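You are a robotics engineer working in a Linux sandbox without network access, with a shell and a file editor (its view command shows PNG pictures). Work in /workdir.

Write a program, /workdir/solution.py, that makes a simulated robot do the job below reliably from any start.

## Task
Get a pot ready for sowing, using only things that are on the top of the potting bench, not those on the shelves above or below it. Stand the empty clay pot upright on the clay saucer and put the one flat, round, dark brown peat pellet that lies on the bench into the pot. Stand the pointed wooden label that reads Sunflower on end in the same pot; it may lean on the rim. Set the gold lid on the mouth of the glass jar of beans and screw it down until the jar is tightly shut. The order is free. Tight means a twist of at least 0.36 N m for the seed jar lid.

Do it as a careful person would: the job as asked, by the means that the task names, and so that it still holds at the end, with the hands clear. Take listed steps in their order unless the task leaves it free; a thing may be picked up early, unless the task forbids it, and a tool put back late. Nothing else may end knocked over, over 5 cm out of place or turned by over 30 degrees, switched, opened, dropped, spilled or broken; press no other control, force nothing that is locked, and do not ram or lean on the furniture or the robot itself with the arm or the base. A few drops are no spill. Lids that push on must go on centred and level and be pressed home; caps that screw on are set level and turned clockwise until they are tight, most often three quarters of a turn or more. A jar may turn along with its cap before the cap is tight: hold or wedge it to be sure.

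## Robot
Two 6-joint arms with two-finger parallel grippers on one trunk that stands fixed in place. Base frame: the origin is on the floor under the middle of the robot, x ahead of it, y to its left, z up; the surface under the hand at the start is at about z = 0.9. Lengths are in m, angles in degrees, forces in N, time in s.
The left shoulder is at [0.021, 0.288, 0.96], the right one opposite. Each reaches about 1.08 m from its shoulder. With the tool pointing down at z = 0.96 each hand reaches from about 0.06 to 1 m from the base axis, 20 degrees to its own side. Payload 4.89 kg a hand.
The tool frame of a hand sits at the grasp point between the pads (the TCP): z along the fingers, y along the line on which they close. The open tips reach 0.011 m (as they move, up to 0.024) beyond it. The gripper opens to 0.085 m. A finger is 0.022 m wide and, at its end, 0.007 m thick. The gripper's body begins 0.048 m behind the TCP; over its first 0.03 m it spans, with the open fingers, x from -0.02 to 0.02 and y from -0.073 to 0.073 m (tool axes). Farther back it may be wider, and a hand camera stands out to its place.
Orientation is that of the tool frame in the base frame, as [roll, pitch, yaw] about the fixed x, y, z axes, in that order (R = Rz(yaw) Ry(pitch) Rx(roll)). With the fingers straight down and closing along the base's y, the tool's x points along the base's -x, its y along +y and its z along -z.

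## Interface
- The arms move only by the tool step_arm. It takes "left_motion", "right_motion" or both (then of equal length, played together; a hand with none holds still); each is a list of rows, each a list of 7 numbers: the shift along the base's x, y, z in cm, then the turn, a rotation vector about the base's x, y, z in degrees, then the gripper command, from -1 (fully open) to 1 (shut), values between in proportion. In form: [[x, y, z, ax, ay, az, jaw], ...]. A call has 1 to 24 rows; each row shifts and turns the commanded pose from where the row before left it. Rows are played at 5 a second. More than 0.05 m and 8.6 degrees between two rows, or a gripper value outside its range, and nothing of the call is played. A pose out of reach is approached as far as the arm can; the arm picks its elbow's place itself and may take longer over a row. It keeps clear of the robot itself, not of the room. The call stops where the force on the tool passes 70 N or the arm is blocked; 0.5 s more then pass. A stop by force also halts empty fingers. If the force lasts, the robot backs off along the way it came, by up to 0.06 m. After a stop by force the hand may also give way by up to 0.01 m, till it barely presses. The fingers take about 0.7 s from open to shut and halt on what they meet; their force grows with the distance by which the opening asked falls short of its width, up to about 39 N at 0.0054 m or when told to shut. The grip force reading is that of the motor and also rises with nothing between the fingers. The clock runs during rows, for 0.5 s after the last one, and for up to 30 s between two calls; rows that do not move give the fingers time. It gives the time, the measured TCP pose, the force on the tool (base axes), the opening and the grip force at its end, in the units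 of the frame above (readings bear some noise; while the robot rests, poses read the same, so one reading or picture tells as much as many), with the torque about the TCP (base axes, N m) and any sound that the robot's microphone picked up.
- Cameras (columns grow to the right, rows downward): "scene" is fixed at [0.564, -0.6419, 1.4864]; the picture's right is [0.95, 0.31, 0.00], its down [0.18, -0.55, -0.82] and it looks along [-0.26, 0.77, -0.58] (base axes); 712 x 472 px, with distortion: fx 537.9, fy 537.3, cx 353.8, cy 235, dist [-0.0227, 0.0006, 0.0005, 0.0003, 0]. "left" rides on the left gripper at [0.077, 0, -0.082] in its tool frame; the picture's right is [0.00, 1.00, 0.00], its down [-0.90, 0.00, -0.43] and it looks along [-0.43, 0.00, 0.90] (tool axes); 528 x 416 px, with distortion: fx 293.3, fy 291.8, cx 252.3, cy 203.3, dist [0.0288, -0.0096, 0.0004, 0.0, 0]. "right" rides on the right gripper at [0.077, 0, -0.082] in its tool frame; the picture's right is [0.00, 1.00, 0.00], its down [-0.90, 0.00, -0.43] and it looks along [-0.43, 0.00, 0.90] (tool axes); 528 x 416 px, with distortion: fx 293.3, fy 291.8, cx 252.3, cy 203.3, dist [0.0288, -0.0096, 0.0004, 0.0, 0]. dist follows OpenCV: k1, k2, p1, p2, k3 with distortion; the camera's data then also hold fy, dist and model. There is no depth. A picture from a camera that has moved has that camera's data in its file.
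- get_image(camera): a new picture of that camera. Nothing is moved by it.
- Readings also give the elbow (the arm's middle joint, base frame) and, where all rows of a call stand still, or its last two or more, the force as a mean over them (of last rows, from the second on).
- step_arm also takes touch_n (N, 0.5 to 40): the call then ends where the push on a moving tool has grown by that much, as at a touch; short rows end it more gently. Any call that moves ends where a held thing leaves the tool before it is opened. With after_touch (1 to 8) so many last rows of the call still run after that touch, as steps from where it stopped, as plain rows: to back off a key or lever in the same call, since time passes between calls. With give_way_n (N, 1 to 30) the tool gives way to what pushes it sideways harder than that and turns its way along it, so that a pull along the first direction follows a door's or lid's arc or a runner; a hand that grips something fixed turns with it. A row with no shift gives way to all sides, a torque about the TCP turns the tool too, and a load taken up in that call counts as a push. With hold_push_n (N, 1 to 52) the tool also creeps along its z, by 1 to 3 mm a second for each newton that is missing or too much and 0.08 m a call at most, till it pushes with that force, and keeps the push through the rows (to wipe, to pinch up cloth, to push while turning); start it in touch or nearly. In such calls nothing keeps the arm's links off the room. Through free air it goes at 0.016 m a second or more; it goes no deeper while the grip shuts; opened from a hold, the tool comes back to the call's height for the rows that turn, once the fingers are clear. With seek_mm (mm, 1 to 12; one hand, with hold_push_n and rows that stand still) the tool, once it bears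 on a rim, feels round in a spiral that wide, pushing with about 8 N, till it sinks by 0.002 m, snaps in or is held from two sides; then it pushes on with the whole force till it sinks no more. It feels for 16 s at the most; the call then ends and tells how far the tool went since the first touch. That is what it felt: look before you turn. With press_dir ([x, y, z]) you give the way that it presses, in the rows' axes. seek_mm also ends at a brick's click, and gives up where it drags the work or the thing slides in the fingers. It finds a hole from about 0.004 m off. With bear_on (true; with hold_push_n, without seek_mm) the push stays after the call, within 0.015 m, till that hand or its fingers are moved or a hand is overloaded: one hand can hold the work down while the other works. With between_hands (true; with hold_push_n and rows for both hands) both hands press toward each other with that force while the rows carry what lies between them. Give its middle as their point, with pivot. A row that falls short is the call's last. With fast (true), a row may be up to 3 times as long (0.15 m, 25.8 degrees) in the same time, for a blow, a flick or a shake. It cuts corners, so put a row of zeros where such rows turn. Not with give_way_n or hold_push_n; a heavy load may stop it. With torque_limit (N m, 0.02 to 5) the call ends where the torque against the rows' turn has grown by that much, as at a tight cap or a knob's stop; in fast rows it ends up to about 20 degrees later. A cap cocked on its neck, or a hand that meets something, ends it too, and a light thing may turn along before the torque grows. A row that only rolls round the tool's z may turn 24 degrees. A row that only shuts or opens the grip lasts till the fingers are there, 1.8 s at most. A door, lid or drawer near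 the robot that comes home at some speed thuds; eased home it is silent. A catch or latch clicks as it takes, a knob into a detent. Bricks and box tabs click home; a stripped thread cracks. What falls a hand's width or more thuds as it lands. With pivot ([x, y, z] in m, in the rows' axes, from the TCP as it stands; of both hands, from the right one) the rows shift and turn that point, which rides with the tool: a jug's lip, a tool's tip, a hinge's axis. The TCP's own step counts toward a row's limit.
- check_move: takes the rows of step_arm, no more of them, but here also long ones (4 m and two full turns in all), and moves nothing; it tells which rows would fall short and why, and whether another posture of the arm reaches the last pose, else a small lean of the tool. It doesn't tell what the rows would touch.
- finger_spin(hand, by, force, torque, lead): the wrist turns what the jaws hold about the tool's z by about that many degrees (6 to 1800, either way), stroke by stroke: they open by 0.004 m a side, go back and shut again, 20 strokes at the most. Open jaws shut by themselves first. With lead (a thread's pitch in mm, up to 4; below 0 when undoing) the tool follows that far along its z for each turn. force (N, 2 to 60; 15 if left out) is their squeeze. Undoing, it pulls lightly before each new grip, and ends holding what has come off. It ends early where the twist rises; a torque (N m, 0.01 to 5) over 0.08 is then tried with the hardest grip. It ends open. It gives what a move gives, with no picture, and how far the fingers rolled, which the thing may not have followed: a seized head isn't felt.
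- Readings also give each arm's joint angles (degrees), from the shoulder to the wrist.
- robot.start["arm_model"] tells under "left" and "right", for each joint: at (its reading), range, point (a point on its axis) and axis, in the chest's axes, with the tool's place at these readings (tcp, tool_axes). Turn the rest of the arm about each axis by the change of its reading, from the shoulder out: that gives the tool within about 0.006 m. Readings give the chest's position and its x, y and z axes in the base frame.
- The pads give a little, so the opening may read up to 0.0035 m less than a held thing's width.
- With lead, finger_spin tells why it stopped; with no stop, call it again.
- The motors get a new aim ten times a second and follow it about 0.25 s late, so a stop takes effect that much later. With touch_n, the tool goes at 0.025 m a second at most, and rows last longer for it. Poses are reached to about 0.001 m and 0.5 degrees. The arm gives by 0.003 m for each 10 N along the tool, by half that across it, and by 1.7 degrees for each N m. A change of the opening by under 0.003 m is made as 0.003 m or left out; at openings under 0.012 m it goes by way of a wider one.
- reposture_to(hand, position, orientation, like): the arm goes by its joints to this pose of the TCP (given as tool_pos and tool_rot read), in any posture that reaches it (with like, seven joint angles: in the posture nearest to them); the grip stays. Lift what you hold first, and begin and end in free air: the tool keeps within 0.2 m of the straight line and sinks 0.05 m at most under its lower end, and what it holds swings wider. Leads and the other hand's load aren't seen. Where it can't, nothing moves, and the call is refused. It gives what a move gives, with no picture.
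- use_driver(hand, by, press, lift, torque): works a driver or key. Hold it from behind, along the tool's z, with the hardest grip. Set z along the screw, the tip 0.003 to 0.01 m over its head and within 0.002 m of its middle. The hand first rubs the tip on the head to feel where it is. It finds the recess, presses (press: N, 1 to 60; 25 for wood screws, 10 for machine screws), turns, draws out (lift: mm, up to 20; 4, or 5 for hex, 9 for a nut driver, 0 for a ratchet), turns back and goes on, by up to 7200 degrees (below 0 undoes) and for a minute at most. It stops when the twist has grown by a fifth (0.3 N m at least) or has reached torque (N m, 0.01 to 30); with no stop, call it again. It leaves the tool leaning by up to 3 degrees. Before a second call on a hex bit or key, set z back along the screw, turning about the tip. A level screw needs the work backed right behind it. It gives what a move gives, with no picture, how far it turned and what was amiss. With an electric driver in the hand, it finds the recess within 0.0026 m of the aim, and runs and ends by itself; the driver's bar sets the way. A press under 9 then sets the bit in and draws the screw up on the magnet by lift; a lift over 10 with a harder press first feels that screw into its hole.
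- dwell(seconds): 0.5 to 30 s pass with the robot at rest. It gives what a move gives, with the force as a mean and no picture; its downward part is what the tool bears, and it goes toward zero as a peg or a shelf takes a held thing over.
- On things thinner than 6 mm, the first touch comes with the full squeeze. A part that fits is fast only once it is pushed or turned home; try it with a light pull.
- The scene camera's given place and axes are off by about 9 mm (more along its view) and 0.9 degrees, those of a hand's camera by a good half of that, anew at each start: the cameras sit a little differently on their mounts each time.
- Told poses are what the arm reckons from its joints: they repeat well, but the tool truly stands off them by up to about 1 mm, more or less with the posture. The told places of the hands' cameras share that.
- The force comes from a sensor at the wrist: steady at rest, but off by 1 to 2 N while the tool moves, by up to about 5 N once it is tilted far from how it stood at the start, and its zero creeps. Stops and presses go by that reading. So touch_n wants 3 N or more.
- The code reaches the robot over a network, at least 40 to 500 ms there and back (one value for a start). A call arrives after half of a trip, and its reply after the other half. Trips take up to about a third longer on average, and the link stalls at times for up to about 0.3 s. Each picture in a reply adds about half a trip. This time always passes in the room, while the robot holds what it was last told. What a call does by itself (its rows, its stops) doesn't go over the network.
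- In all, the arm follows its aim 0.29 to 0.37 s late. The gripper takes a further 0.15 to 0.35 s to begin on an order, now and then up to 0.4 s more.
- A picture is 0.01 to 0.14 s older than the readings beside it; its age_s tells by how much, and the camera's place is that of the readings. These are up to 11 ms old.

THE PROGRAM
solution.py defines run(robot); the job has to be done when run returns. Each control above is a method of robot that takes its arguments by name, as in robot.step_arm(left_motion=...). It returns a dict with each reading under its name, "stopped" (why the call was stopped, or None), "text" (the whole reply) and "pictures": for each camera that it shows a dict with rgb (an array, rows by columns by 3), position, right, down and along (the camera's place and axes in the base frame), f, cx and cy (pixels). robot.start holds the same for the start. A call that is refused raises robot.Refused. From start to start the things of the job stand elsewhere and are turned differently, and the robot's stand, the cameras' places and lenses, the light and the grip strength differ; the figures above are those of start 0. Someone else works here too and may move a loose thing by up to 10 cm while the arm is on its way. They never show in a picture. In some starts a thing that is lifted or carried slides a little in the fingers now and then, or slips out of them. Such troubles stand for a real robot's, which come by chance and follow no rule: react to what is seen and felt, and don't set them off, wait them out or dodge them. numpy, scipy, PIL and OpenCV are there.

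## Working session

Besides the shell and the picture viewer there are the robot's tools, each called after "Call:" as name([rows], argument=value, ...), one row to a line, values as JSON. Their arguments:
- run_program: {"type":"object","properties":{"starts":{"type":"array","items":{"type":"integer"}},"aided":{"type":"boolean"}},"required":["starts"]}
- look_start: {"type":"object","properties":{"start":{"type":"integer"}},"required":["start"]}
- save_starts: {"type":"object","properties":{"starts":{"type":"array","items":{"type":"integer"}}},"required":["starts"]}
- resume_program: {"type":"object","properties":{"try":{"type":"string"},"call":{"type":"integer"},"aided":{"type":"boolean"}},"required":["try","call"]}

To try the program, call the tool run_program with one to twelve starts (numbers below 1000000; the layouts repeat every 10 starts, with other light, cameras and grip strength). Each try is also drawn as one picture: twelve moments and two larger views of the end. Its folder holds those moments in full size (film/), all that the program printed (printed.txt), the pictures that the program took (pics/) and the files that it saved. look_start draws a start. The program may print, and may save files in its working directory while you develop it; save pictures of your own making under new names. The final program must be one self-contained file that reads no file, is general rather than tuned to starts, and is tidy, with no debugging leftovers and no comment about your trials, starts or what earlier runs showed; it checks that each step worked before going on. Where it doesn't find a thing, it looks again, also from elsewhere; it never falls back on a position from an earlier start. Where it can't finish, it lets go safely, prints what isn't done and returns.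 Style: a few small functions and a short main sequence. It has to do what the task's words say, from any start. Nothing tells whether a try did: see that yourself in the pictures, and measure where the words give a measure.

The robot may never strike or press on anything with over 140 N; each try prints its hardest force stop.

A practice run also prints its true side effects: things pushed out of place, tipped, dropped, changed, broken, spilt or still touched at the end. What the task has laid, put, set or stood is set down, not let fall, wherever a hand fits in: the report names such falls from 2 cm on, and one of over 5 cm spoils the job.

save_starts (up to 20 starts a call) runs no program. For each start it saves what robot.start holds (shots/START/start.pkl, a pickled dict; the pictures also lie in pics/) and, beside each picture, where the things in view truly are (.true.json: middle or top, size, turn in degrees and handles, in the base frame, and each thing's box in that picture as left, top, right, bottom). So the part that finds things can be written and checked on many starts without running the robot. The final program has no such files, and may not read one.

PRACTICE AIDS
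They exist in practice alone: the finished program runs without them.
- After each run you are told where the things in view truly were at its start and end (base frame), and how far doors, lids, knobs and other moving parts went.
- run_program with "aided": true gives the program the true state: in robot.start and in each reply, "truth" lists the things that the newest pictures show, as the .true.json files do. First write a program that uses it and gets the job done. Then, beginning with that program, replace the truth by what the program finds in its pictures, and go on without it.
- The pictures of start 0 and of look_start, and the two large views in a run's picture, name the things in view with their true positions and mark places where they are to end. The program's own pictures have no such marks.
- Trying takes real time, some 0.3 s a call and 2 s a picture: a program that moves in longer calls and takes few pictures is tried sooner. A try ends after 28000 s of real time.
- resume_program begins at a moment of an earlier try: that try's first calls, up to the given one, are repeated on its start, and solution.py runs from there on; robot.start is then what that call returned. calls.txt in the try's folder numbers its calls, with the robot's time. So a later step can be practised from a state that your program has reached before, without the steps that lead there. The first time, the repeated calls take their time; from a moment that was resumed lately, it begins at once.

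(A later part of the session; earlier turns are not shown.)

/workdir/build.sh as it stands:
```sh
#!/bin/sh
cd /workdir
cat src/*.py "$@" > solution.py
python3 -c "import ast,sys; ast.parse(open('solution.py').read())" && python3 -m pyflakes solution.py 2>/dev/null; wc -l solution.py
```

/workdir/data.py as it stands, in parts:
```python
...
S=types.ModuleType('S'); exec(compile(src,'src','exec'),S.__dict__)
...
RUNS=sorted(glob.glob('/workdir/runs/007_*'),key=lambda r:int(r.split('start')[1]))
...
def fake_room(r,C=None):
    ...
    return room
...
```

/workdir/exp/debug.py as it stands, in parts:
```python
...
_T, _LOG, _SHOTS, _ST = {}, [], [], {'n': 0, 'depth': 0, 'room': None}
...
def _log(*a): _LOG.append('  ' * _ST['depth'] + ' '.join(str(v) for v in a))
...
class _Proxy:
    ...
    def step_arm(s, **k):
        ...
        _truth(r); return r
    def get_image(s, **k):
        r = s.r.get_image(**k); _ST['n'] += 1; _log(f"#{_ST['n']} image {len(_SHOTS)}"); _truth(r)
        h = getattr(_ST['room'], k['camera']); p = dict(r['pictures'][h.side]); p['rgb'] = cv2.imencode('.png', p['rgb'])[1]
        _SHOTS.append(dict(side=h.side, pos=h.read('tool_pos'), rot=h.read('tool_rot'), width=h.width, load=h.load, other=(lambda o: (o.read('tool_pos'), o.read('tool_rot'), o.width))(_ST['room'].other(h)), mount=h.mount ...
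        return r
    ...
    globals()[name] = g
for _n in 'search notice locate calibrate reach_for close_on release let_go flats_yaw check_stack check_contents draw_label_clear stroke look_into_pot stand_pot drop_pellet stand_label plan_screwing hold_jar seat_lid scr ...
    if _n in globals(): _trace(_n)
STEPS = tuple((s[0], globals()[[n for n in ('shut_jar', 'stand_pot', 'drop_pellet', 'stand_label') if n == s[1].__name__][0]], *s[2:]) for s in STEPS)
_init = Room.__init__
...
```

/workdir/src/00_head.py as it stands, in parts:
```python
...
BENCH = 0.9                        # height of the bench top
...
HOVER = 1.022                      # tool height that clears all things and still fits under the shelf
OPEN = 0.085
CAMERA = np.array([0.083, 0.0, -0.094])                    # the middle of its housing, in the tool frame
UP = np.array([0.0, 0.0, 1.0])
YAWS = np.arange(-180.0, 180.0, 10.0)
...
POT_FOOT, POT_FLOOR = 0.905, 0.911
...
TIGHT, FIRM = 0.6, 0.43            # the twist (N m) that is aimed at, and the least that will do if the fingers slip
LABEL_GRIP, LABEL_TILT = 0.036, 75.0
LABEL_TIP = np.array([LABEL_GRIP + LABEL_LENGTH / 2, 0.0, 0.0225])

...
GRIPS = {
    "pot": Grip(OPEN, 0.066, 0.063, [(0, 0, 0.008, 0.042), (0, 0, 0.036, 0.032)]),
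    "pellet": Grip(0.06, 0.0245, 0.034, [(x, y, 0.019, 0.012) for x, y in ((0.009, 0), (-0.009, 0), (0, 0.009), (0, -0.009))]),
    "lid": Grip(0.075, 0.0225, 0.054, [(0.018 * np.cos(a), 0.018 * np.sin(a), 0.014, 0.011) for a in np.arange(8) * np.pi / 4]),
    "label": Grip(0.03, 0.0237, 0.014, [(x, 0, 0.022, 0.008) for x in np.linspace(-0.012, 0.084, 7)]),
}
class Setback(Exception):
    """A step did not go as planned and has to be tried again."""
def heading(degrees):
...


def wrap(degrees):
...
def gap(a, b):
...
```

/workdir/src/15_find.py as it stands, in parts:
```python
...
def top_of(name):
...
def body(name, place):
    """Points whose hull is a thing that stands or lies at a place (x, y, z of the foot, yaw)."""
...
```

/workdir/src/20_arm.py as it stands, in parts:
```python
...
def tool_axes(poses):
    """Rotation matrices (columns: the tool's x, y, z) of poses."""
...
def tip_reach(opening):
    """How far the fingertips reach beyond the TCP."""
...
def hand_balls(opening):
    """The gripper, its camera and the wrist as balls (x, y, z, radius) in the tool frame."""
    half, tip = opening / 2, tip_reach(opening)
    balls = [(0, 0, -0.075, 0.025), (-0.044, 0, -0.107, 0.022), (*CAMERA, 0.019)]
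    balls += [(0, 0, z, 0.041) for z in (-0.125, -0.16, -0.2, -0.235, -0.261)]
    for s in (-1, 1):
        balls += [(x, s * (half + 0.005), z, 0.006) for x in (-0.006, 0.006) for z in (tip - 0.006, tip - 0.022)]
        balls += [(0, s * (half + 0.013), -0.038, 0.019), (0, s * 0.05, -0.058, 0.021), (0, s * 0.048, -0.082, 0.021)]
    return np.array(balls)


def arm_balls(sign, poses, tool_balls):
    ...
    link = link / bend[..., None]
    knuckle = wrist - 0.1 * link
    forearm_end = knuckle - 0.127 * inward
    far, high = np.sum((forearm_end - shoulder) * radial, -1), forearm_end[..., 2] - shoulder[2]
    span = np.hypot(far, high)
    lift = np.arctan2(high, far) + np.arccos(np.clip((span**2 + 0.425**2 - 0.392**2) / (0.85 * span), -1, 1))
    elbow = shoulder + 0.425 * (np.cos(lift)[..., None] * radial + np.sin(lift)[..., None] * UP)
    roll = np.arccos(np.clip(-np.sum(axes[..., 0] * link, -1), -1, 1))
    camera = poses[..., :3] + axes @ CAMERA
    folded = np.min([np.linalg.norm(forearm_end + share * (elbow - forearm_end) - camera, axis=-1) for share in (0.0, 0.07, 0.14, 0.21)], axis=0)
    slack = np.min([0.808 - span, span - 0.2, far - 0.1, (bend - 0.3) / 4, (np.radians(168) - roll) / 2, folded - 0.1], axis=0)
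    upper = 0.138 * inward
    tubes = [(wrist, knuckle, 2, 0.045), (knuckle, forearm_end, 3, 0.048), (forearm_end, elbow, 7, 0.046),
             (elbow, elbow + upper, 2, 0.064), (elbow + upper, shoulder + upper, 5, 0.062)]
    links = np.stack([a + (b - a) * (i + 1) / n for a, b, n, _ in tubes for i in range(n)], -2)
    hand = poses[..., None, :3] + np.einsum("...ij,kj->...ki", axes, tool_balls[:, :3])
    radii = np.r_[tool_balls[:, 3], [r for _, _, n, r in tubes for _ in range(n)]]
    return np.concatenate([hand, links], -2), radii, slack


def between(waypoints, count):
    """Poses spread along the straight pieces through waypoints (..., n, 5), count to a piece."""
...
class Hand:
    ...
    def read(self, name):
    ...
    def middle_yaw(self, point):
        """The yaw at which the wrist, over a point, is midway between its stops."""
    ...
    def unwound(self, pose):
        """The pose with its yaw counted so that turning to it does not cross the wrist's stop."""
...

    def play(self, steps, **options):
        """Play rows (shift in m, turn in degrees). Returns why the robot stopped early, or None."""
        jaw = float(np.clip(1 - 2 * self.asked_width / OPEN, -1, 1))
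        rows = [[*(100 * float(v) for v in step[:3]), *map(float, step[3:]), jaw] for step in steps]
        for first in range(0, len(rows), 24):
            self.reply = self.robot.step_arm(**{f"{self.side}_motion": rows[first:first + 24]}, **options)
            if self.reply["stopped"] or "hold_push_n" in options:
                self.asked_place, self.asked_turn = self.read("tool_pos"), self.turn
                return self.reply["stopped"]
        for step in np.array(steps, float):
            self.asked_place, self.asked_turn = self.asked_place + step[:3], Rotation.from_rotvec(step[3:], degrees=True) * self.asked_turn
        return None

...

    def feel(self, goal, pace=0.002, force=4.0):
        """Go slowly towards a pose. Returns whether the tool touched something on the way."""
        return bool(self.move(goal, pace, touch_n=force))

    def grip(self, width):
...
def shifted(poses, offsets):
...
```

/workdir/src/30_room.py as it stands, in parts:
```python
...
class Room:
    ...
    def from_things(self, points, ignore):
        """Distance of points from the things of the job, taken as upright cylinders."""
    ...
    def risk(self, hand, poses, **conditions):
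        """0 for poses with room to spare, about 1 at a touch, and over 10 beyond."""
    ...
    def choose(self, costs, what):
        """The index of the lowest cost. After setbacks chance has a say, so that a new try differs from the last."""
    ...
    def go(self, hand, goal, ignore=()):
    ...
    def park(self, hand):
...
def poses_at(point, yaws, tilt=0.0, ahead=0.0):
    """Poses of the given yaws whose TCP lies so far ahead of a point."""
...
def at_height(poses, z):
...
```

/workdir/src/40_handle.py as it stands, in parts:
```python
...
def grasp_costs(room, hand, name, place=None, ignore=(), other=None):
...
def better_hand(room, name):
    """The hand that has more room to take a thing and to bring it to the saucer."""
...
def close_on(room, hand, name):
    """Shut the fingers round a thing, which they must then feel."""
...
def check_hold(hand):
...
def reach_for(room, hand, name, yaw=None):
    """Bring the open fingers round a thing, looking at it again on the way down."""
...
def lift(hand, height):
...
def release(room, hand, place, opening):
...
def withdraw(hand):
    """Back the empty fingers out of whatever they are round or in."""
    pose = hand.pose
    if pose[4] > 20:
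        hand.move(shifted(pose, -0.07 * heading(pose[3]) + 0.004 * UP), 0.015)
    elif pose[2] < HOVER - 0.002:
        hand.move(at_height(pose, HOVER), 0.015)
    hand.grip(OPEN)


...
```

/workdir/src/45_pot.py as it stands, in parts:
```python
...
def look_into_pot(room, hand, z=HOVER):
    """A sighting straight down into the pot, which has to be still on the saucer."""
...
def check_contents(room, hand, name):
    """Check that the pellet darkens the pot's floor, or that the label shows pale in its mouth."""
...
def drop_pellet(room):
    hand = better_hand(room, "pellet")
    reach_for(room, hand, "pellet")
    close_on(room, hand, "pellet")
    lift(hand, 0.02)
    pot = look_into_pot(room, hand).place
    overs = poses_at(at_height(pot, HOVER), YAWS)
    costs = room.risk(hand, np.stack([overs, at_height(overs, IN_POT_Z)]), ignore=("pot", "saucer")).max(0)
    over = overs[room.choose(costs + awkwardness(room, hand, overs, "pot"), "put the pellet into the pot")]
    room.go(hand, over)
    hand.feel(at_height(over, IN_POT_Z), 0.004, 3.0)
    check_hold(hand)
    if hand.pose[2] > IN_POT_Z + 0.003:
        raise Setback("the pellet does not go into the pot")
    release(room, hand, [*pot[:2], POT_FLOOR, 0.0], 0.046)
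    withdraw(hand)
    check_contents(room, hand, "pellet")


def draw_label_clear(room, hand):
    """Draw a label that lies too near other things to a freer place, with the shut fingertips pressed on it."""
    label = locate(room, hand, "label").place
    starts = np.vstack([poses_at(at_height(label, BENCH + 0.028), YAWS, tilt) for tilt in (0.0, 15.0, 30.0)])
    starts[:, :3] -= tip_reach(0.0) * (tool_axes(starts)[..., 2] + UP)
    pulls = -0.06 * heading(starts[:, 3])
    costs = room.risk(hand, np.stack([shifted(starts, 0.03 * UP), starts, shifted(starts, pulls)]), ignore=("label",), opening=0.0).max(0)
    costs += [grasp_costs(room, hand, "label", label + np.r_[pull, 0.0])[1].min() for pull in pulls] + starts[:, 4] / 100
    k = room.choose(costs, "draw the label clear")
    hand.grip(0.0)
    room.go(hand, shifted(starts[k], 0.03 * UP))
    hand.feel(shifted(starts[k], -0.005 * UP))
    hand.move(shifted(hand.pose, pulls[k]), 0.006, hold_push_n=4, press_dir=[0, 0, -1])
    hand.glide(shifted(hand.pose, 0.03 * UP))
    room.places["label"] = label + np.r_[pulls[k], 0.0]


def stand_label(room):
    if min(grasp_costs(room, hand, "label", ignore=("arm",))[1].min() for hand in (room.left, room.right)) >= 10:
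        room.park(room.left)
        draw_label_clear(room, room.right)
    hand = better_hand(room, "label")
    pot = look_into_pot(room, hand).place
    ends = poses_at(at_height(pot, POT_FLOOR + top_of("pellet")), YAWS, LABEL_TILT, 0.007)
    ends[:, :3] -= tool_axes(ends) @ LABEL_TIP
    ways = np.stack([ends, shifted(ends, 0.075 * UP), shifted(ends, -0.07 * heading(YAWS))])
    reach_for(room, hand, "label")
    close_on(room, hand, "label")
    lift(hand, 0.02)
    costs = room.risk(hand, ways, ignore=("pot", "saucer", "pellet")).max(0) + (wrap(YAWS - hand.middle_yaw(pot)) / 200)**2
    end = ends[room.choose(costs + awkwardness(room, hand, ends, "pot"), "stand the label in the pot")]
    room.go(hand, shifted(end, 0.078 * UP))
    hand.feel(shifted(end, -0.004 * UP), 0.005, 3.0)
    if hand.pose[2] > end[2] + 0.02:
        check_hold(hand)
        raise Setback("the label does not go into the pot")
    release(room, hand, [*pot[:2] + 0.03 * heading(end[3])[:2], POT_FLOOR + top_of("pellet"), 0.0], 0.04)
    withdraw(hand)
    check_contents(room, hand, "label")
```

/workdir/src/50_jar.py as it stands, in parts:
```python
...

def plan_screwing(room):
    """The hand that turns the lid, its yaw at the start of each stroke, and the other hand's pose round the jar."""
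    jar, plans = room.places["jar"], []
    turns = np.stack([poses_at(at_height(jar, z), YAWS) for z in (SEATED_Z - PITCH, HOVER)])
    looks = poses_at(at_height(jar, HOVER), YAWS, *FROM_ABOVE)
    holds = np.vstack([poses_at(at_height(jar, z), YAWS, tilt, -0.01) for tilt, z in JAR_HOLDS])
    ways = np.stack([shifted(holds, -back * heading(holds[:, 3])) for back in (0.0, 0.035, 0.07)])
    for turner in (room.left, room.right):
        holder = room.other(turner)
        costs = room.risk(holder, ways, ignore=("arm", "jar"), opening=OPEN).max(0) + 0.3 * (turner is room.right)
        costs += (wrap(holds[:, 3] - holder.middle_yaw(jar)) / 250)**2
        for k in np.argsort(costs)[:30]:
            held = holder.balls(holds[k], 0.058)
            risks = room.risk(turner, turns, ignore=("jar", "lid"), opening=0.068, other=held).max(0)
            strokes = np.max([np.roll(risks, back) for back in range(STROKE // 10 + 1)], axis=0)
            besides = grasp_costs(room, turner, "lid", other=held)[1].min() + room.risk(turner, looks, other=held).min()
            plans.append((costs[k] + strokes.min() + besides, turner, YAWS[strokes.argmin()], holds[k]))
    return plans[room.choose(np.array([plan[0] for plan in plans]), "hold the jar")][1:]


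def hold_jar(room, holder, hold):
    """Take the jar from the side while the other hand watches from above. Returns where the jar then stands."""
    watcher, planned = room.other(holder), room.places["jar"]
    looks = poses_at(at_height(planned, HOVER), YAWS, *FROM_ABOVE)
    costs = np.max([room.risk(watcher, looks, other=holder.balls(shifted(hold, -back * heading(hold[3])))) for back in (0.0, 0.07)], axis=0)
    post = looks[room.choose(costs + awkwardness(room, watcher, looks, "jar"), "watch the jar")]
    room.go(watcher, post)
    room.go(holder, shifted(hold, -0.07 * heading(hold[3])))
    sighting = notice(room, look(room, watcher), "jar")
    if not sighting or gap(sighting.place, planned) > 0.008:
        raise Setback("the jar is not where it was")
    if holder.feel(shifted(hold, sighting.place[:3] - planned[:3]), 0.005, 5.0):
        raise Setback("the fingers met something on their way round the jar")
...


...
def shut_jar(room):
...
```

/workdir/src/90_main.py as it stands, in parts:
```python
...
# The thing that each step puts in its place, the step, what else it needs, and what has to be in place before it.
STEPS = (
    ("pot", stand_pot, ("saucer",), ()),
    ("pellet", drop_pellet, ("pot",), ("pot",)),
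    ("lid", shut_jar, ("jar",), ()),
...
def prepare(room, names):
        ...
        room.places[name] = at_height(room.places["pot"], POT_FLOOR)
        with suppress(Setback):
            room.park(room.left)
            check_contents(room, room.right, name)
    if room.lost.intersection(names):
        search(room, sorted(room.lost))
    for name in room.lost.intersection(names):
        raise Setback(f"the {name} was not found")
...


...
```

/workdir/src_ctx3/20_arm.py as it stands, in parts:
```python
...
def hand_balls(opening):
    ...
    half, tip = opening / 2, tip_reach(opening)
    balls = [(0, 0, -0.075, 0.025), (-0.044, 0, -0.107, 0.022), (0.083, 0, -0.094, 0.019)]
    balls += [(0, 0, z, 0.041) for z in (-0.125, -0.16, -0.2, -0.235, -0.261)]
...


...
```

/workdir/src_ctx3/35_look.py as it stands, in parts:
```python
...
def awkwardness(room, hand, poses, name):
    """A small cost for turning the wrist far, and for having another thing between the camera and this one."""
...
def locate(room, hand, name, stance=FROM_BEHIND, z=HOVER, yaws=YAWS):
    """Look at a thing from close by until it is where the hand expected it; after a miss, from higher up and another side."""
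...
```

View /workdir/view/a.png

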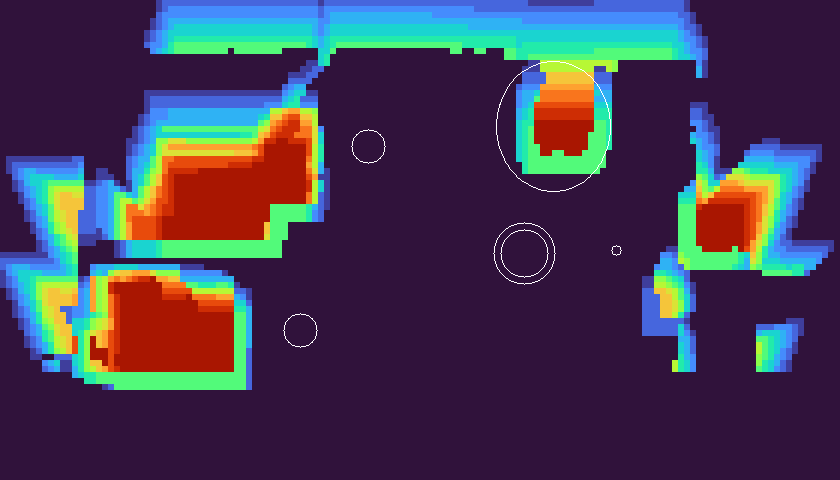

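```bash
cd /workdir && python3 - <<'E'
def sub(f,a,b):
    s=open(f).read(); assert s.count(a)==1,(f,a,s.count(a)); open(f,'w').write(s.replace(a,b))
f='src/20_arm.py'
sub(f,'''    camera = poses[..., :3] + axes @ CAMERA
    folded = np.min([np.linalg.norm(forearm_end + share * (elbow - forearm_end) - camera, axis=-1) for share in (0.0, 0.07, 0.14, 0.21)], axis=0)
    slack = np.min([0.808 - span, span - 0.2, far - 0.1, (bend - 0.3) / 4, (np.radians(168) - roll) / 2, folded - 0.1], axis=0)
''','')
sub(f,"(*CAMERA, 0.019)","(0.083, 0, -0.094, 0.019)")
sub('src/00_head.py',"CAMERA = np.array([0.083, 0.0, -0.094])                    # the middle of its housing, in the tool frame\n","")
sub(f,'''    radii = np.r_[tool_balls[:, 3]''','''    folded = (np.linalg.norm(hand[..., None, :, :] - links[..., 4:7, None, :], axis=-1) - tool_balls[:, 3]).min((-2, -1))
    slack = np.min([0.808 - span, span - 0.2, far - 0.1, (bend - 0.3) / 4, (np.radians(168) - roll) / 2, folded - 0.082], axis=0)
    radii = np.r_[tool_balls[:, 3]''')
s=open(f).read(); a=s.index('    def play(self'); b=s.index('    def feel(self')
s=s[:a]+'''    def motion(self, steps):
        jaw = float(np.clip(1 - 2 * self.asked_width / OPEN, -1, 1))
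        return {f"{self.side}_motion": [[*(100 * float(v) for v in step[:3]), *map(float, step[3:]), jaw] for step in steps]}

    def play(self, steps, **options):
        """Play rows (shift in m, turn in degrees). Returns why the robot stopped early, or None."""
        for first in range(0, len(steps), 24):
            self.reply = self.robot.step_arm(**self.motion(steps[first:first + 24]), **options)
            if self.reply["stopped"] or "hold_push_n" in options:
                self.asked_place, self.asked_turn = self.read("tool_pos"), self.turn
                return self.reply["stopped"]
        for step in np.array(steps, float):
            self.asked_place, self.asked_turn = self.asked_place + step[:3], Rotation.from_rotvec(step[3:], degrees=True) * self.asked_turn
        return None

    def steps_to(self, goal, pace, swing=7.5):
        """Rows that lead straight to a pose by at most pace (m) and swing (degrees) each."""
        start, goal = np.r_[self.asked_place, self.pose[3:]], self.unwound(goal)
        askew = self.asked_turn * Rotation.from_matrix(tool_axes(start)).inv()
        change = goal - start
        count = int(max(np.linalg.norm(change[:3]) / pace, (np.linalg.norm(change[3:]) + np.degrees(askew.magnitude())) / swing)) + 1
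        poses = np.vstack([start, between(np.array([start, goal]), count)])
        turns = Rotation.from_rotvec(np.linspace(askew.as_rotvec(), 0, count + 1)) * Rotation.from_matrix(tool_axes(poses))
        return np.hstack([np.diff(poses[:, :3], axis=0), (turns[1:] * turns[:-1].inv()).as_rotvec(degrees=True)])

    def move(self, goal, pace, **options):
        return self.play(self.steps_to(goal, pace), **options)

    def glide(self, goal, pace=0.03):
        """A move that must be within reach and must not meet anything."""
        if "fall short" in self.robot.check_move(**self.motion(self.steps_to(goal, 0.08, 20.0)))["text"]:
            raise Setback(f"the {self.side} arm does not reach that way")
        stopped = self.move(goal, pace)
        if stopped:
            raise Setback(stopped)
        if np.linalg.norm(self.read("tool_pos") - self.asked_place) > 0.0025:
            self.asked_place, self.asked_turn = self.read("tool_pos"), self.turn

'''+s[b:]
open(f,'w').write(s)

f='src/40_handle.py'
sub(f,'''    if pose[4] > 20:
        hand.move(shifted(pose, -0.07 * heading(pose[3]) + 0.004 * UP), 0.015)
    elif pose[2] < HOVER - 0.002:
        hand.move(at_height(pose, HOVER), 0.015)
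''','''    with suppress(Setback):
        if pose[4] > 20:
            hand.glide(shifted(pose, -0.07 * heading(pose[3]) + 0.004 * UP), 0.015)
        elif pose[2] < HOVER - 0.002:
            hand.glide(at_height(pose, HOVER), 0.015)
''')
f='src/45_pot.py'
sub(f,'''POT_FLOOR, 0.0], 0.046)
''','''POT_FLOOR, 0.0], 0.0445)
    hand.grip(0.03)                        # any wider, the fingers would draw the pot up with them
''')
sub(f,"LABEL_TILT, 0.007)","LABEL_TILT, 0.0)")
s=open(f).read(); a=s.index('def stand_label')
s=s[:a]+'''def hang_label(room, hand):
    """Swing the label just taken until it hangs point down, as its weight would else lever it out of the fingertips."""
    pose = hand.pose
    hangs = np.vstack([poses_at(at_height(pose, z), pose[3] + YAWS / 2, LABEL_TILT) for z in (1.035, 1.09)])
    ways = between(np.stack([np.broadcast_to(pose, hangs.shape), hangs], 1), 8)
    costs = room.risk(hand, ways).max(1) + np.abs(hangs[:, 3] - pose[3]) / 300 + (hangs[:, 2] - BENCH)
    if costs.min() < 1.5:
        hand.glide(hangs[costs.argmin()])


def stand_label(room):
    pot = look_into_pot(room, better_hand(room, "pot")).place
    if min(grasp_costs(room, hand, "label", ignore=("arm",))[1].min() for hand in (room.left, room.right)) > 2:
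        room.park(room.left)
        draw_label_clear(room, room.right)
    hand = better_hand(room, "label")
    ends = poses_at(at_height(pot, POT_FLOOR + top_of("pellet")), YAWS, LABEL_TILT)
    ends[:, :3] -= tool_axes(ends) @ LABEL_TIP
    ways = np.stack([shifted(ends, offset) for offset in (0.075 * UP, LABEL_AHEAD * heading(YAWS), -0.06 * heading(YAWS))])
    reach_for(room, hand, "label")
    close_on(room, hand, "label")
    lift(hand, 0.016)
    hang_label(room, hand)
    costs = room.risk(hand, ways, ignore=("pot", "saucer", "pellet")).max(0) + (wrap(YAWS - hand.middle_yaw(pot)) / 200)**2
    end = ends[room.choose(costs + awkwardness(room, hand, ends, "pot"), "stand the label in the pot")]
    room.go(hand, shifted(end, 0.078 * UP))
    ahead = LABEL_AHEAD * heading(end[3])
    if hand.feel(shifted(end, 0.018 * UP), 0.005, 3.0):
        raise Setback("the label does not go into the pot")
    hand.feel(shifted(end, ahead + 0.003 * UP), 0.003, 3.0)
    hand.feel(shifted(hand.pose, -0.008 * UP), 0.002, 3.0)
    release(room, hand, [*(pot[:3] + 2 * ahead)[:2], POT_FLOOR + top_of("pellet"), 0.0], 0.04)
    withdraw(hand)
    check_contents(room, hand, "label")
'''
open(f,'w').write(s)
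sub('src/00_head.py',"LABEL_GRIP, LABEL_TILT = 0.036, 75.0\n","LABEL_GRIP, LABEL_TILT, LABEL_AHEAD = 0.036, 80.0, 0.015\n")

f='src/50_jar.py'
s=open(f).read(); a=s.index('def plan_screwing'); b=s.index('def hold_jar')
s=s[:a]+'''def screwing_plans(room):
    """Ways to shut the jar: their cost, the hand that turns, its yaw at the start of a stroke, and the other hand's pose."""
'''+s[s.index('    jar, plans = '):s.index('    return plans[room.choose')]+'''    return plans


def plan_screwing(room):
    plans = screwing_plans(room)
    return plans[room.choose(np.array([plan[0] for plan in plans]), "hold the jar")][1:]


'''+s[b:]+'''

def shut_jar_early(room):
    """Shut the jar first if the pot would be more in the way on the saucer than where it stands."""
    pot, costs = room.places["pot"], []
    for room.places["pot"] in (at_height(room.places["saucer"], POT_FOOT), pot):
        costs.append(min(plan[0] for plan in screwing_plans(room)))
    if costs[0] > costs[1] + 0.15:
        locate(room, better_hand(room, "pot"), "pot")
        shut_jar(room)
'''
open(f,'w').write(s)
sub('src/90_main.py','''STEPS = (
''','''STEPS = (
    ("lid", shut_jar_early, ("jar", "pot", "saucer"), ()),
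''')
f='exp/debug.py'
sub(f,"('shut_jar', 'stand_pot',","('shut_jar_early', 'shut_jar', 'stand_pot',")
sub(f,"    def get_image(s, **k):","""    def check_move(s, **k):
        r = s.r.check_move(**k); _ST['n'] += 1
        if 'short' in r['text']: _log(f"#{_ST['n']} CHECK", r['text'][-200:])
        return r
    def get_image(s, **k):""")
sub(f,"check_contents draw_label_clear","check_contents hang_label draw_label_clear")
E
./build.sh exp/debug.py; python3 t18.py | grep "body" | cut -c1-70 | tail -5
cat > t20.py <<'E'
from data import *
np.set_printoptions(precision=2,suppress=True,linewidth=250)
room=fake_room(RUNS[7]); room.places['pot']=np.array([0.6414,-0.1945,0.905,0]); room.places['label']=np.array([0.572,-0.1921,0.9,88.75]); del room.places['pellet']
for h in (room.right,room.left): print(S.grasp_costs(room,h,'label',ignore=('arm',))[1])
E
python3 t20.py
```

```text
1274 solution.py
8 [  0.5    0.1    1.05 -17.58  65.  ] slack -0.017 fore 0.017 upper 0
8 [  0.68  -0.2    1.01 -48.22  80.  ] slack -0.021 fore 0.013 upper 0
8 [  0.68  -0.2    1.05 -48.22  65.  ] slack -0.018 fore 0.016 upper 0
9 [ 6.800e-01  6.000e-02  1.010e+00 -3.609e+01  8.000e+01] slack -0.02
8 [ 6.800e-01  6.000e-02  1.050e+00 -2.809e+01  6.500e+01] slack -0.01
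[13.13 13.42 13.72 14.04 14.35 14.64 14.87 14.93 15.01 15.09 15.17 15.25 15.33 15.41 15.49]
[13.13 13.42 13.72 14.04 14.35 14.64 14.87 14.93 15.01 15.09 15.17 15.25 15.33 15.41 15.49]
```

```bash
cd /workdir && sed -n 720,764p runs/016_start28/log.txt | sed 's/^ *//; s/  */ /g' | grep -v "^> notice\|image\|^> loc" | uniq | cut -c1-170
```

```text
> stand_label
> draw_label_clear
#363 t643 r n11 [ 0.5727 -0.1928 1.0219] [59.9 0.1] w 0.0853 F [0.4, -1.1, -0.1] Tz -0.05 
= seen label [ 0.5721 -0.1926 0.9 88.6579] fit 1.00 seen 1.00 err [-0.9 0.4]
#365 t646 r n1 [ 0.5728 -0.1927 1.0219] [59.7 0.1] w 0.0 F [0.5, -1.1, -0.1] Tz -0.05 
#366 t649 r n10 [ 0.5661 -0.1925 0.9567] [-0.1 15.2] w 0.0 F [1.6, -0.3, 0.2] Tz -0.05 
#367 t653 r n18 {'touch_n': 4.0} [ 0.5665 -0.1928 0.9283] [-0.1 15.2] w 0.0 F [1.2, -0.6, 0.9] Tz 0.02 stopped in row 18 (right hand): the force on the tool changed by as
#368 t656 r n11 {'hold_push_n': 4, 'press_dir': [0, 0, -1]} [ 0.5067 -0.1925 0.9259] [-0.1 15.5] w 0.0 F [3.4, -0.3, 4.3] Tz -0.02 
* label (0.572, -0.193, 0.9, -91.0, 0)
#369 t657 r n2 [ 0.506 -0.1926 0.9538] [-0.1 15.2] w 0.0 F [1.2, -0.7, -0.3] Tz -0.04 
> look_into_pot
#370 t659 r n3 [ 0.5908 -0.2042 1.019 ] [-7.3 -0.3] w 0.0 F [1.0, -0.8, -0.3] Tz -0.05 
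#371 t660 r n2 [ 0.6692 -0.2074 1.0208] [-8.5 -6.6] w 0.0 F [0.4, -0.3, 0.4] Tz -0.04 
#372 t662 r n1 [ 0.6977 -0.2047 1.0196] [-10.1 -12.4] w 0.0 F [0.1, -1.4, -0.5] Tz -0.05 
= seen pot [ 0.6411 -0.1944 0.905 0. ] fit 1.00 seen 1.00 err [0.1 1.6]
> reach_for label
#374 t665 r n1 [ 0.6975 -0.2047 1.02 ] [-10. -12.4] w 0.0853 F [0.6, -1.0, -0.5] Tz -0.07 
#375 t667 r n5 [ 0.5126 -0.1928 1.0222] [-19.9 0.2] w 0.0853 F [1.3, -1.0, 0.2] Tz -0.06 
= seen label [ 0.5709 -0.1922 0.9 88.6291] fit 0.97 seen 1.00 err [-1.1 0.8]
#377 t668 r n2 [ 0.5712 -0.1927 1.023 ] [-10. -0.] w 0.0853 F [0.3, -1.0, 0.1] Tz -0.03 
= seen label [ 0.5715 -0.1919 0.9 88.5317] fit 0.97 seen 1.00 err [-0.5 1.1]
#379 t671 r n5 [ 0.5712 -0.1915 0.964 ] [20.4 0.2] w 0.0853 F [1.2, -1.0, 0.5] Tz -0.04 
= seen label [ 0.5714 -0.1921 0.9 88.524 ] fit 1.00 seen 1.00 err [-0.6 0.9]
! Setback no room to take the label
> let_go
```

```bash
cd /workdir && python3 - <<'E'
def sub(f,a,b):
    s=open(f).read(); assert s.count(a)==1,(f,a,s.count(a)); open(f,'w').write(s.replace(a,b))
f='src/45_pot.py'
s=open(f).read(); a=s.index('def draw_label_clear'); b=s.index('def hang_label')
s=s[:a]+'''def draw_label_clear(room, hand):
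    """Pinch a label that lies too near other things with the corners of the leaning fingers, and draw it to a freer place."""
    label, opening = locate(room, hand, "label").place, GRIPS["label"].opening
    pinches = np.array([[*label[:3] + along * heading(label[3]), label[3] + turn, tilt]
                        for along in (-0.045, 0.0, 0.032) for turn in (0, 180) for tilt in (-45, -30, 30, 45)])
    axes = tool_axes(pinches)
    pinches[:, :3] -= tip_reach(opening) * axes[..., 2] + 0.011 * np.sign(pinches[:, 4:]) * axes[..., 0]
    pulls, costs = 0.07 * heading(YAWS[::3]), []
    for pull in pulls:
        ways = np.stack([shifted(pinches, offset) for offset in (0.03 * UP, 0.0, pull / 2, pull, pull + 0.03 * UP)])
        free = min(room.from_things(body("label", label) + share * pull, ("label",)).min() for share in (0.25, 0.5, 0.75, 1.0))
        costs.append(room.risk(hand, ways, ignore=("label",), opening=opening).max(0) + np.abs(pinches[:, 4]) / 200
                     + grasp_costs(room, hand, "label", shifted(label, pull))[1].min() + np.clip(1 - free / 0.01, 0, 5))
    pull, pinch = divmod(room.choose(np.concatenate(costs), "draw the label clear"), len(pinches))
    hand.grip(opening)
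    room.go(hand, shifted(pinches[pinch], 0.03 * UP))
    hand.feel(shifted(pinches[pinch], -0.004 * UP))
    hand.grip(0.0)
    hand.glide(shifted(hand.pose, pulls[pull] + 0.002 * UP), 0.008)
    hand.grip(opening)
    hand.glide(shifted(hand.pose, 0.03 * UP))
    room.places["label"] = shifted(label, pulls[pull])


'''+s[b:]
open(f,'w').write(s)
sub(f,'''    pot = look_into_pot(room, better_hand(room, "pot")).place
''','')
sub(f,"(room.left, room.right)) > 2:","(room.left, room.right)) >= 10:")
sub(f,'''    hand = better_hand(room, "label")
''','''    hand = better_hand(room, "label")
    pot = look_into_pot(room, hand).place
''')
sub('src/40_handle.py','''        with suppress(Setback):
            if hand.pose[4] < 20 and hand.pose[2] < HOVER:
                hand.move(at_height(hand.pose, HOVER if gap(hand.pose, hand.origin) > 0.01 else hand.pose[2]), 0.008)
''','''        with suppress(Setback):
            if gap(hand.pose, hand.origin) > 0.01:
                hand.glide(at_height(hand.pose, max(hand.pose[2], HOVER if hand.pose[4] < 20 else 1.09)), 0.008)
''')
E
./build.sh exp/debug.py
cat >> t20.py <<'E'
S.locate=lambda room,h,n: types.SimpleNamespace(place=room.places[n])
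ch=room.choose
def c2(c,w): print(w,np.sort(c)[:5],divmod(c.argmin(),24)); return ch(c,w)
room.choose=c2; h=room.right; h.grip=lambda w:None; room.go=lambda h,p:print('go',p); h.feel=lambda p:None; h.glide=lambda *a:None
S.draw_label_clear(room,h); print(room.places['label'])
E
python3 t20.py
```

```text
1281 solution.py
[13.13 13.42 13.72 14.04 14.35 14.64 14.87 14.93 15.01 15.09 15.17 15.25 15.33 15.41 15.49]
[13.13 13.42 13.72 14.04 14.35 14.64 14.87 14.93 15.01 15.09 15.17 15.25 15.33 15.41 15.49]
draw the label clear [1.1  1.1  1.2  1.94 2.02] (np.int64(0), np.int64(23))
go [  0.57  -0.15   0.95 268.75  45.  ]
[ 0.5  -0.19  0.9  88.75]
```

```bash
cd /workdir && python3 - <<'E'
def sub(f,a,b):
    s=open(f).read(); assert s.count(a)==1,(f,a,s.count(a)); open(f,'w').write(s.replace(a,b))
sub('src/45_pot.py','''    if hand.feel(shifted(end, 0.018 * UP), 0.005, 3.0):
        raise Setback("the label does not go into the pot")
    hand.feel(shifted(end, ahead + 0.003 * UP), 0.003, 3.0)
    hand.feel(shifted(hand.pose, -0.008 * UP), 0.002, 3.0)
''','''    for offset, pace in ((0.016 * UP, 0.005), (ahead + 0.003 * UP, 0.003), (ahead - 0.005 * UP, 0.002)):
        if hand.feel(shifted(end, offset), pace, 3.0):
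            break
    if hand.pose[2] > end[2] + 0.035:
        check_hold(hand)
        raise Setback("the label does not go into the pot")
''')
E
./build.sh exp/debug.py
```

```text
1283 solution.py
```

Call:
run_program(starts=[21,27,28,29,24], aided=true)

```text
start 21: the program ran to its end; ended at 418 s after 306 calls; force stops 0; side effects: none; picture: runs/018_start21/film.png
truly, at the start (base frame, m): clay pot middle [0.319, -0.152, 0.937], turned -49.0 degrees; clay saucer middle [0.678, 0.051, 0.907], turned -108.0 degrees; peat pellet middle [0.601, -0.06, 0.904], turned -12.0 degrees; plant label middle [0.556, -0.304, 0.901], turned 149.0 degrees; seed jar middle [0.461, -0.095, 0.944], turned 11.0 degrees; seed jar lid middle [0.4, 0.2, 0.906], turned -180.0 degrees; heat mat dial middle [0.662, 0.208, 0.94], turned to -60.0 degrees (shut -60.0, open 60.0); garden trowel middle [0.428, -0.43, 0.913], turned -172.0 degrees; spider plant middle [0.739, -0.223, 0.975], turned -180.0 degrees; bag sealer press arm middle [0.654, -0.6, 1.065], turned to -32.0 degrees (shut -32.0, open 0.0); heat mat middle [0.68, 0.348, 0.916], turned -90.0 degrees; seedling tray middle [0.41, 0.42, 0.934], turned -180.0 degrees; bag sealer middle [0.66, -0.54, 0.945], turned 180.0 degrees; heat mat plug middle [0.89, 0.15, 1.1], turned -90.0 degrees
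truly, at the end (base frame, m): clay pot middle [0.68, 0.05, 0.942], turned -50.0 degrees; clay saucer middle [0.678, 0.051, 0.907], turned -108.0 degrees; plant label middle [0.676, 0.062, 0.959], turned 123.0 degrees; seed jar middle [0.461, -0.094, 0.944], turned 11.0 degrees; seedling tray middle [0.41, 0.42, 0.934], turned -180.0 degrees; garden trowel middle [0.428, -0.43, 0.913], turned -172.0 degrees; seed pouch middle [0.38, -0.63, 0.901], its own corners [[0.417, -0.562, 0.9], [0.332, -0.569, 0.9], [0.343, -0.698, 0.9], [0.428, -0.691, 0.9]], 100% lying open; seed jar lid middle [0.461, -0.094, 0.985], turned -4.0 degrees; hand brush middle [0.47, -0.72, 0.939], turned -180.0 degrees; heat mat dial middle [0.662, 0.208, 0.94], turned to -60.0 degrees (shut -60.0, open 60.0); bag sealer middle [0.66, -0.54, 0.945], turned 180.0 degrees; heat mat middle [0.68, 0.348, 0.916], turned -90.0 degrees; plant label middle [0.718, -0.271, 1.361], turned -91.0 degrees
truly, parts that move: heat mat dial turns from -60 (shut) to 60 (open) degrees: -60 at the start, -60 to -60 on the way, -60 at the end; bag sealer press arm turns from -32 (shut) to 0 (open) degrees: -32 at the start, -32 to -32 on the way, -32 at the end
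Setback: the pellet is not in the pot
Done.
calls 306 pics 40 real 671 cpu 27

start 27: the program ran to its end; ended at 681 s after 582 calls; force stops 0; side effects: none; picture: runs/018_start27/film.png
truly, at the start (base frame, m): clay pot middle [0.485, 0.014, 0.937], turned 160.0 degrees; clay saucer middle [0.62, -0.03, 0.907], turned 180.0 degrees; peat pellet middle [0.385, -0.2, 0.904], turned -119.0 degrees; plant label middle [0.494, -0.152, 0.901], turned 71.0 degrees; seed jar middle [0.652, 0.165, 0.944], turned -50.0 degrees; plant label middle [0.768, -0.171, 1.361], turned -91.0 degrees; seed jar lid middle [0.45, 0.3, 0.906], turned 180.0 degrees; peat pellet middle [0.774, 0.158, 1.364], turned -90.0 degrees; peat pellet middle [0.782, 0.109, 1.364], turned -94.0 degrees; peat pellet middle [0.772, 0.06, 1.364], turned -92.0 degrees; plant label middle [0.804, -0.171, 1.361], turned -87.0 degrees; garden trowel middle [0.477, -0.331, 0.913], turned -172.0 degrees; plant label middle [0.836, -0.171, 1.361], turned -89.0 degrees; plant label middle [0.797, -0.29, 1.361], turned -93.0 degrees; peat pellet middle [0.826, 0.158, 1.364], turned -89.0 degrees; peat pellet middle [0.831, 0.109, 1.364], turned -93.0 degrees
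truly, at the end (base frame, m): clay pot middle [0.619, -0.03, 0.942], turned 160.0 degrees; clay saucer middle [0.62, -0.03, 0.907], turned 180.0 degrees; peat pellet middle [0.619, -0.029, 0.915], turned -106.0 degrees; plant label middle [0.492, -0.083, 0.901], turned 127.0 degrees; seed jar middle [0.652, 0.164, 0.944], turned -50.0 degrees; garden trowel middle [0.477, -0.331, 0.913], turned -172.0 degrees; seedling tray middle [0.46, 0.52, 0.934], turned 180.0 degrees; seed pouch middle [0.43, -0.53, 0.901], its own corners [[0.466, -0.462, 0.9], [0.382, -0.469, 0.9], [0.393, -0.599, 0.9], [0.478, -0.591, 0.9]], 100% lying open; hand brush middle [0.519, -0.62, 0.939], turned 180.0 degrees; seed jar lid middle [0.652, 0.164, 0.985], turned -156.0 degrees; heat mat dial middle [0.712, 0.308, 0.94], turned to -60.0 degrees (shut -60.0, open 60.0); bag sealer middle [0.71, -0.44, 0.945], turned 180.0 degrees
truly, parts that move: heat mat dial turns from -60 (shut) to 60 (open) degrees: -60 at the start, -60 to -60 on the way, -60 at the end; bag sealer press arm turns from -32 (shut) to 0 (open) degrees: -32 at the start, -32 to -32 on the way, -32 at the end
Setback: no clear way for the right hand
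Setback: no clear way for the right hand
Setback: stopped in row 10 (right hand): the held thing left the tool; the commanded pose is now the measured one
Setback: no clear way for the right hand
Setback: no clear way for the right hand
Setback: no clear way for the right hand
Not in place: label.
calls 582 pics 84 real 1061 cpu 66

start 28: the program ran to its end; ended at 393 s after 301 calls; force stops 0; side effects: none; picture: runs/018_start28/film.png
truly, at the start (base frame, m): clay pot middle [0.44, -0.197, 0.937], turned 122.0 degrees; clay saucer middle [0.643, -0.198, 0.907], turned -9.0 degrees; peat pellet middle [0.595, -0.066, 0.904], turned -96.0 degrees; plant label middle [0.535, -0.239, 0.901], turned -82.0 degrees; seed jar middle [0.71, 0.093, 0.944], turned 107.0 degrees; seed jar lid middle [0.5, 0.25, 0.906], turned -180.0 degrees; garden trowel middle [0.528, -0.38, 0.913], turned -172.0 degrees; plant label middle [0.818, -0.221, 1.361], turned -91.0 degrees; bag sealer press arm middle [0.754, -0.55, 1.065], turned to -32.0 degrees (shut -32.0, open 0.0); heat mat dial middle [0.762, 0.258, 0.94], turned to -60.0 degrees (shut -60.0, open 60.0); plant label middle [0.854, -0.221, 1.361], turned -87.0 degrees; seed pouch middle [0.48, -0.58, 0.901], its own corners [[0.517, -0.512, 0.9], [0.432, -0.519, 0.9], [0.443, -0.648, 0.9], [0.528, -0.641, 0.9]], 100% lying open; plant label middle [0.886, -0.221, 1.361], turned -89.0 degrees
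truly, at the end (base frame, m): clay pot middle [0.641, -0.197, 0.942], turned 120.0 degrees; clay saucer middle [0.643, -0.198, 0.907], turned -9.0 degrees; plant label middle [0.656, -0.199, 0.961], turned -16.0 degrees; seed jar middle [0.71, 0.093, 0.944], turned 107.0 degrees; garden trowel middle [0.528, -0.38, 0.913], turned -172.0 degrees; seedling tray middle [0.51, 0.47, 0.934], turned -180.0 degrees; seed pouch middle [0.48, -0.58, 0.901], its own corners [[0.517, -0.512, 0.9], [0.432, -0.519, 0.9], [0.443, -0.648, 0.9], [0.528, -0.641, 0.9]], 100% lying open; hand brush middle [0.57, -0.67, 0.939], turned -180.0 degrees
truly, parts that move: bag sealer press arm turns from -32 (shut) to 0 (open) degrees: -32 at the start, -32 to -32 on the way, -32 at the end; heat mat dial turns from -60 (shut) to 60 (open) degrees: -60 at the start, -60 to -60 on the way, -60 at the end
Done.
calls 301 pics 39 real 589 cpu 28

start 29: the program ran to its end; ended at 800 s after 647 calls; force stops 0; side effects: none; picture: runs/018_start29/film.png
truly, at the start (base frame, m): clay pot middle [0.419, -0.111, 0.937], turned 23.0 degrees; clay saucer middle [0.577, -0.174, 0.907], turned -16.0 degrees; peat pellet middle [0.544, -0.026, 0.904], turned 71.0 degrees; plant label middle [0.582, -0.328, 0.901], turned -17.0 degrees; seed jar middle [0.756, 0.086, 0.944], turned 175.0 degrees; seed jar lid middle [0.45, 0.2, 0.906], turned -180.0 degrees; heat mat dial middle [0.712, 0.208, 0.94], turned to -60.0 degrees (shut -60.0, open 60.0); seedling tray middle [0.46, 0.42, 0.934], turned -180.0 degrees; peat pellet middle [0.774, 0.058, 1.364], turned -90.0 degrees; heat mat middle [0.73, 0.348, 0.916], turned -90.0 degrees; peat pellet middle [0.782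, 0.009, 1.364], turned -94.0 degrees; peat pellet middle [0.826, 0.058, 1.364], turned -89.0 degrees; peat pellet middle [0.772, -0.039, 1.364], turned -92.0 degrees; seed packet middle [0.891, 0.199, 1.363], turned -87.0 degrees; seed packet middle [0.891, 0.199, 1.369], turned -91.0 degrees; peat pellet middle [0.831, 0.009, 1.364], turned -93.0 degrees
truly, at the end (base frame, m): clay pot middle [0.574, -0.171, 0.942], turned 37.0 degrees; clay saucer middle [0.577, -0.174, 0.907], turned -16.0 degrees; peat pellet middle [0.575, -0.171, 0.915], turned 62.0 degrees; plant label middle [0.585, -0.326, 0.901], turned -16.0 degrees; seed jar middle [0.755, 0.088, 0.944], turned 173.0 degrees; seedling tray middle [0.46, 0.42, 0.934], turned -180.0 degrees; garden trowel middle [0.477, -0.43, 0.913], turned -171.0 degrees; seed pouch middle [0.43, -0.63, 0.901], its own corners [[0.467, -0.562, 0.9], [0.382, -0.569, 0.9], [0.393, -0.698, 0.9], [0.478, -0.691, 0.9]], 100% lying open; hand brush middle [0.52, -0.72, 0.939], turned -180.0 degrees
truly, parts that move: heat mat dial turns from -60 (shut) to 60 (open) degrees: -60 at the start, -60 to -60 on the way, -60 at the end; bag sealer press arm turns from -32 (shut) to 0 (open) degrees: -32 at the start, -32 to -32 on the way, -32 at the end
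Setback: stopped in row 11 (right hand): the arm was blocked (forearm on something outside); the commanded pose is now the measured one
Setback: stopped in row 11 (right hand): the arm was blocked (forearm on something outside); the commanded pose is now the measured one
Setback: stopped in row 11 (right hand): the arm was blocked (forearm on something outside); the commanded pose is now the measured one
Setback: stopped in row 11 (right hand): the arm was blocked (forearm on something outside); the commanded pose is now the measured one
Setback: stopped in row 11 (right hand): the arm was blocked (forearm on something outside); the commanded pose is now the measured one
Setback: stopped in row 11 (right hand): the arm was blocked (forearm on something outside); the commanded pose is now the measured one
Not in place: label.
calls 647 pics 104 real 1256 cpu 85

start 24: the program ran to its end; ended at 955 s after 624 calls; force stops 0; side effects: none; picture: runs/018_start24/film.png
truly, at the start (base frame, m): clay pot middle [0.351, -0.097, 0.937], turned -2.0 degrees; clay saucer middle [0.596, -0.189, 0.907], turned 29.0 degrees; peat pellet middle [0.381, -0.175, 0.904], turned -76.0 degrees; plant label middle [0.376, -0.326, 0.901], turned 177.0 degrees; seed jar middle [0.519, -0.017, 0.944], turned 128.0 degrees; seed jar lid middle [0.45, 0.2, 0.906], turned -180.0 degrees; garden trowel middle [0.478, -0.43, 0.913], turned -172.0 degrees; heat mat dial middle [0.712, 0.208, 0.94], turned to -60.0 degrees (shut -60.0, open 60.0); seedling tray middle [0.46, 0.42, 0.934], turned -180.0 degrees; bag sealer press arm middle [0.704, -0.6, 1.065], turned to -32.0 degrees (shut -32.0, open 0.0); heat mat middle [0.73, 0.348, 0.916], turned -90.0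 degrees
truly, at the end (base frame, m): clay pot middle [0.596, -0.19, 0.942], turned 0.0 degrees; clay saucer middle [0.596, -0.189, 0.907], turned 29.0 degrees; peat pellet middle [0.596, -0.189, 0.915], turned -76.0 degrees; plant label middle [0.412, -0.391, 0.901], turned -170.0 degrees; seed jar middle [0.52, -0.018, 0.944], turned 128.0 degrees; seedling tray middle [0.46, 0.42, 0.934], turned -180.0 degrees; garden trowel middle [0.478, -0.43, 0.913], turned -172.0 degrees; seed pouch middle [0.43, -0.63, 0.901], its own corners [[0.467, -0.562, 0.9], [0.382, -0.569, 0.9], [0.393, -0.698, 0.9], [0.478, -0.691, 0.9]], 100% lying open; hand brush middle [0.52, -0.72, 0.939], turned -180.0 degrees
truly, parts that move: heat mat dial turns from -60 (shut) to 60 (open) degrees: -60 at the start, -60 to -60 on the way, -60 at the end; bag sealer press arm turns from -32 (shut) to 0 (open) degrees: -32 at the start, -32 to -32 on the way, -32 at the end
Setback: no clear way for the right hand
Setback: the label is not in the hand
Setback: no clear way for the right hand
Setback: no clear way for the right hand
Setback: no clear way for the right hand
Setback: no clear way for the right hand
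Not in place: label.
calls 624 pics 98 real 1350 cpu 83
```

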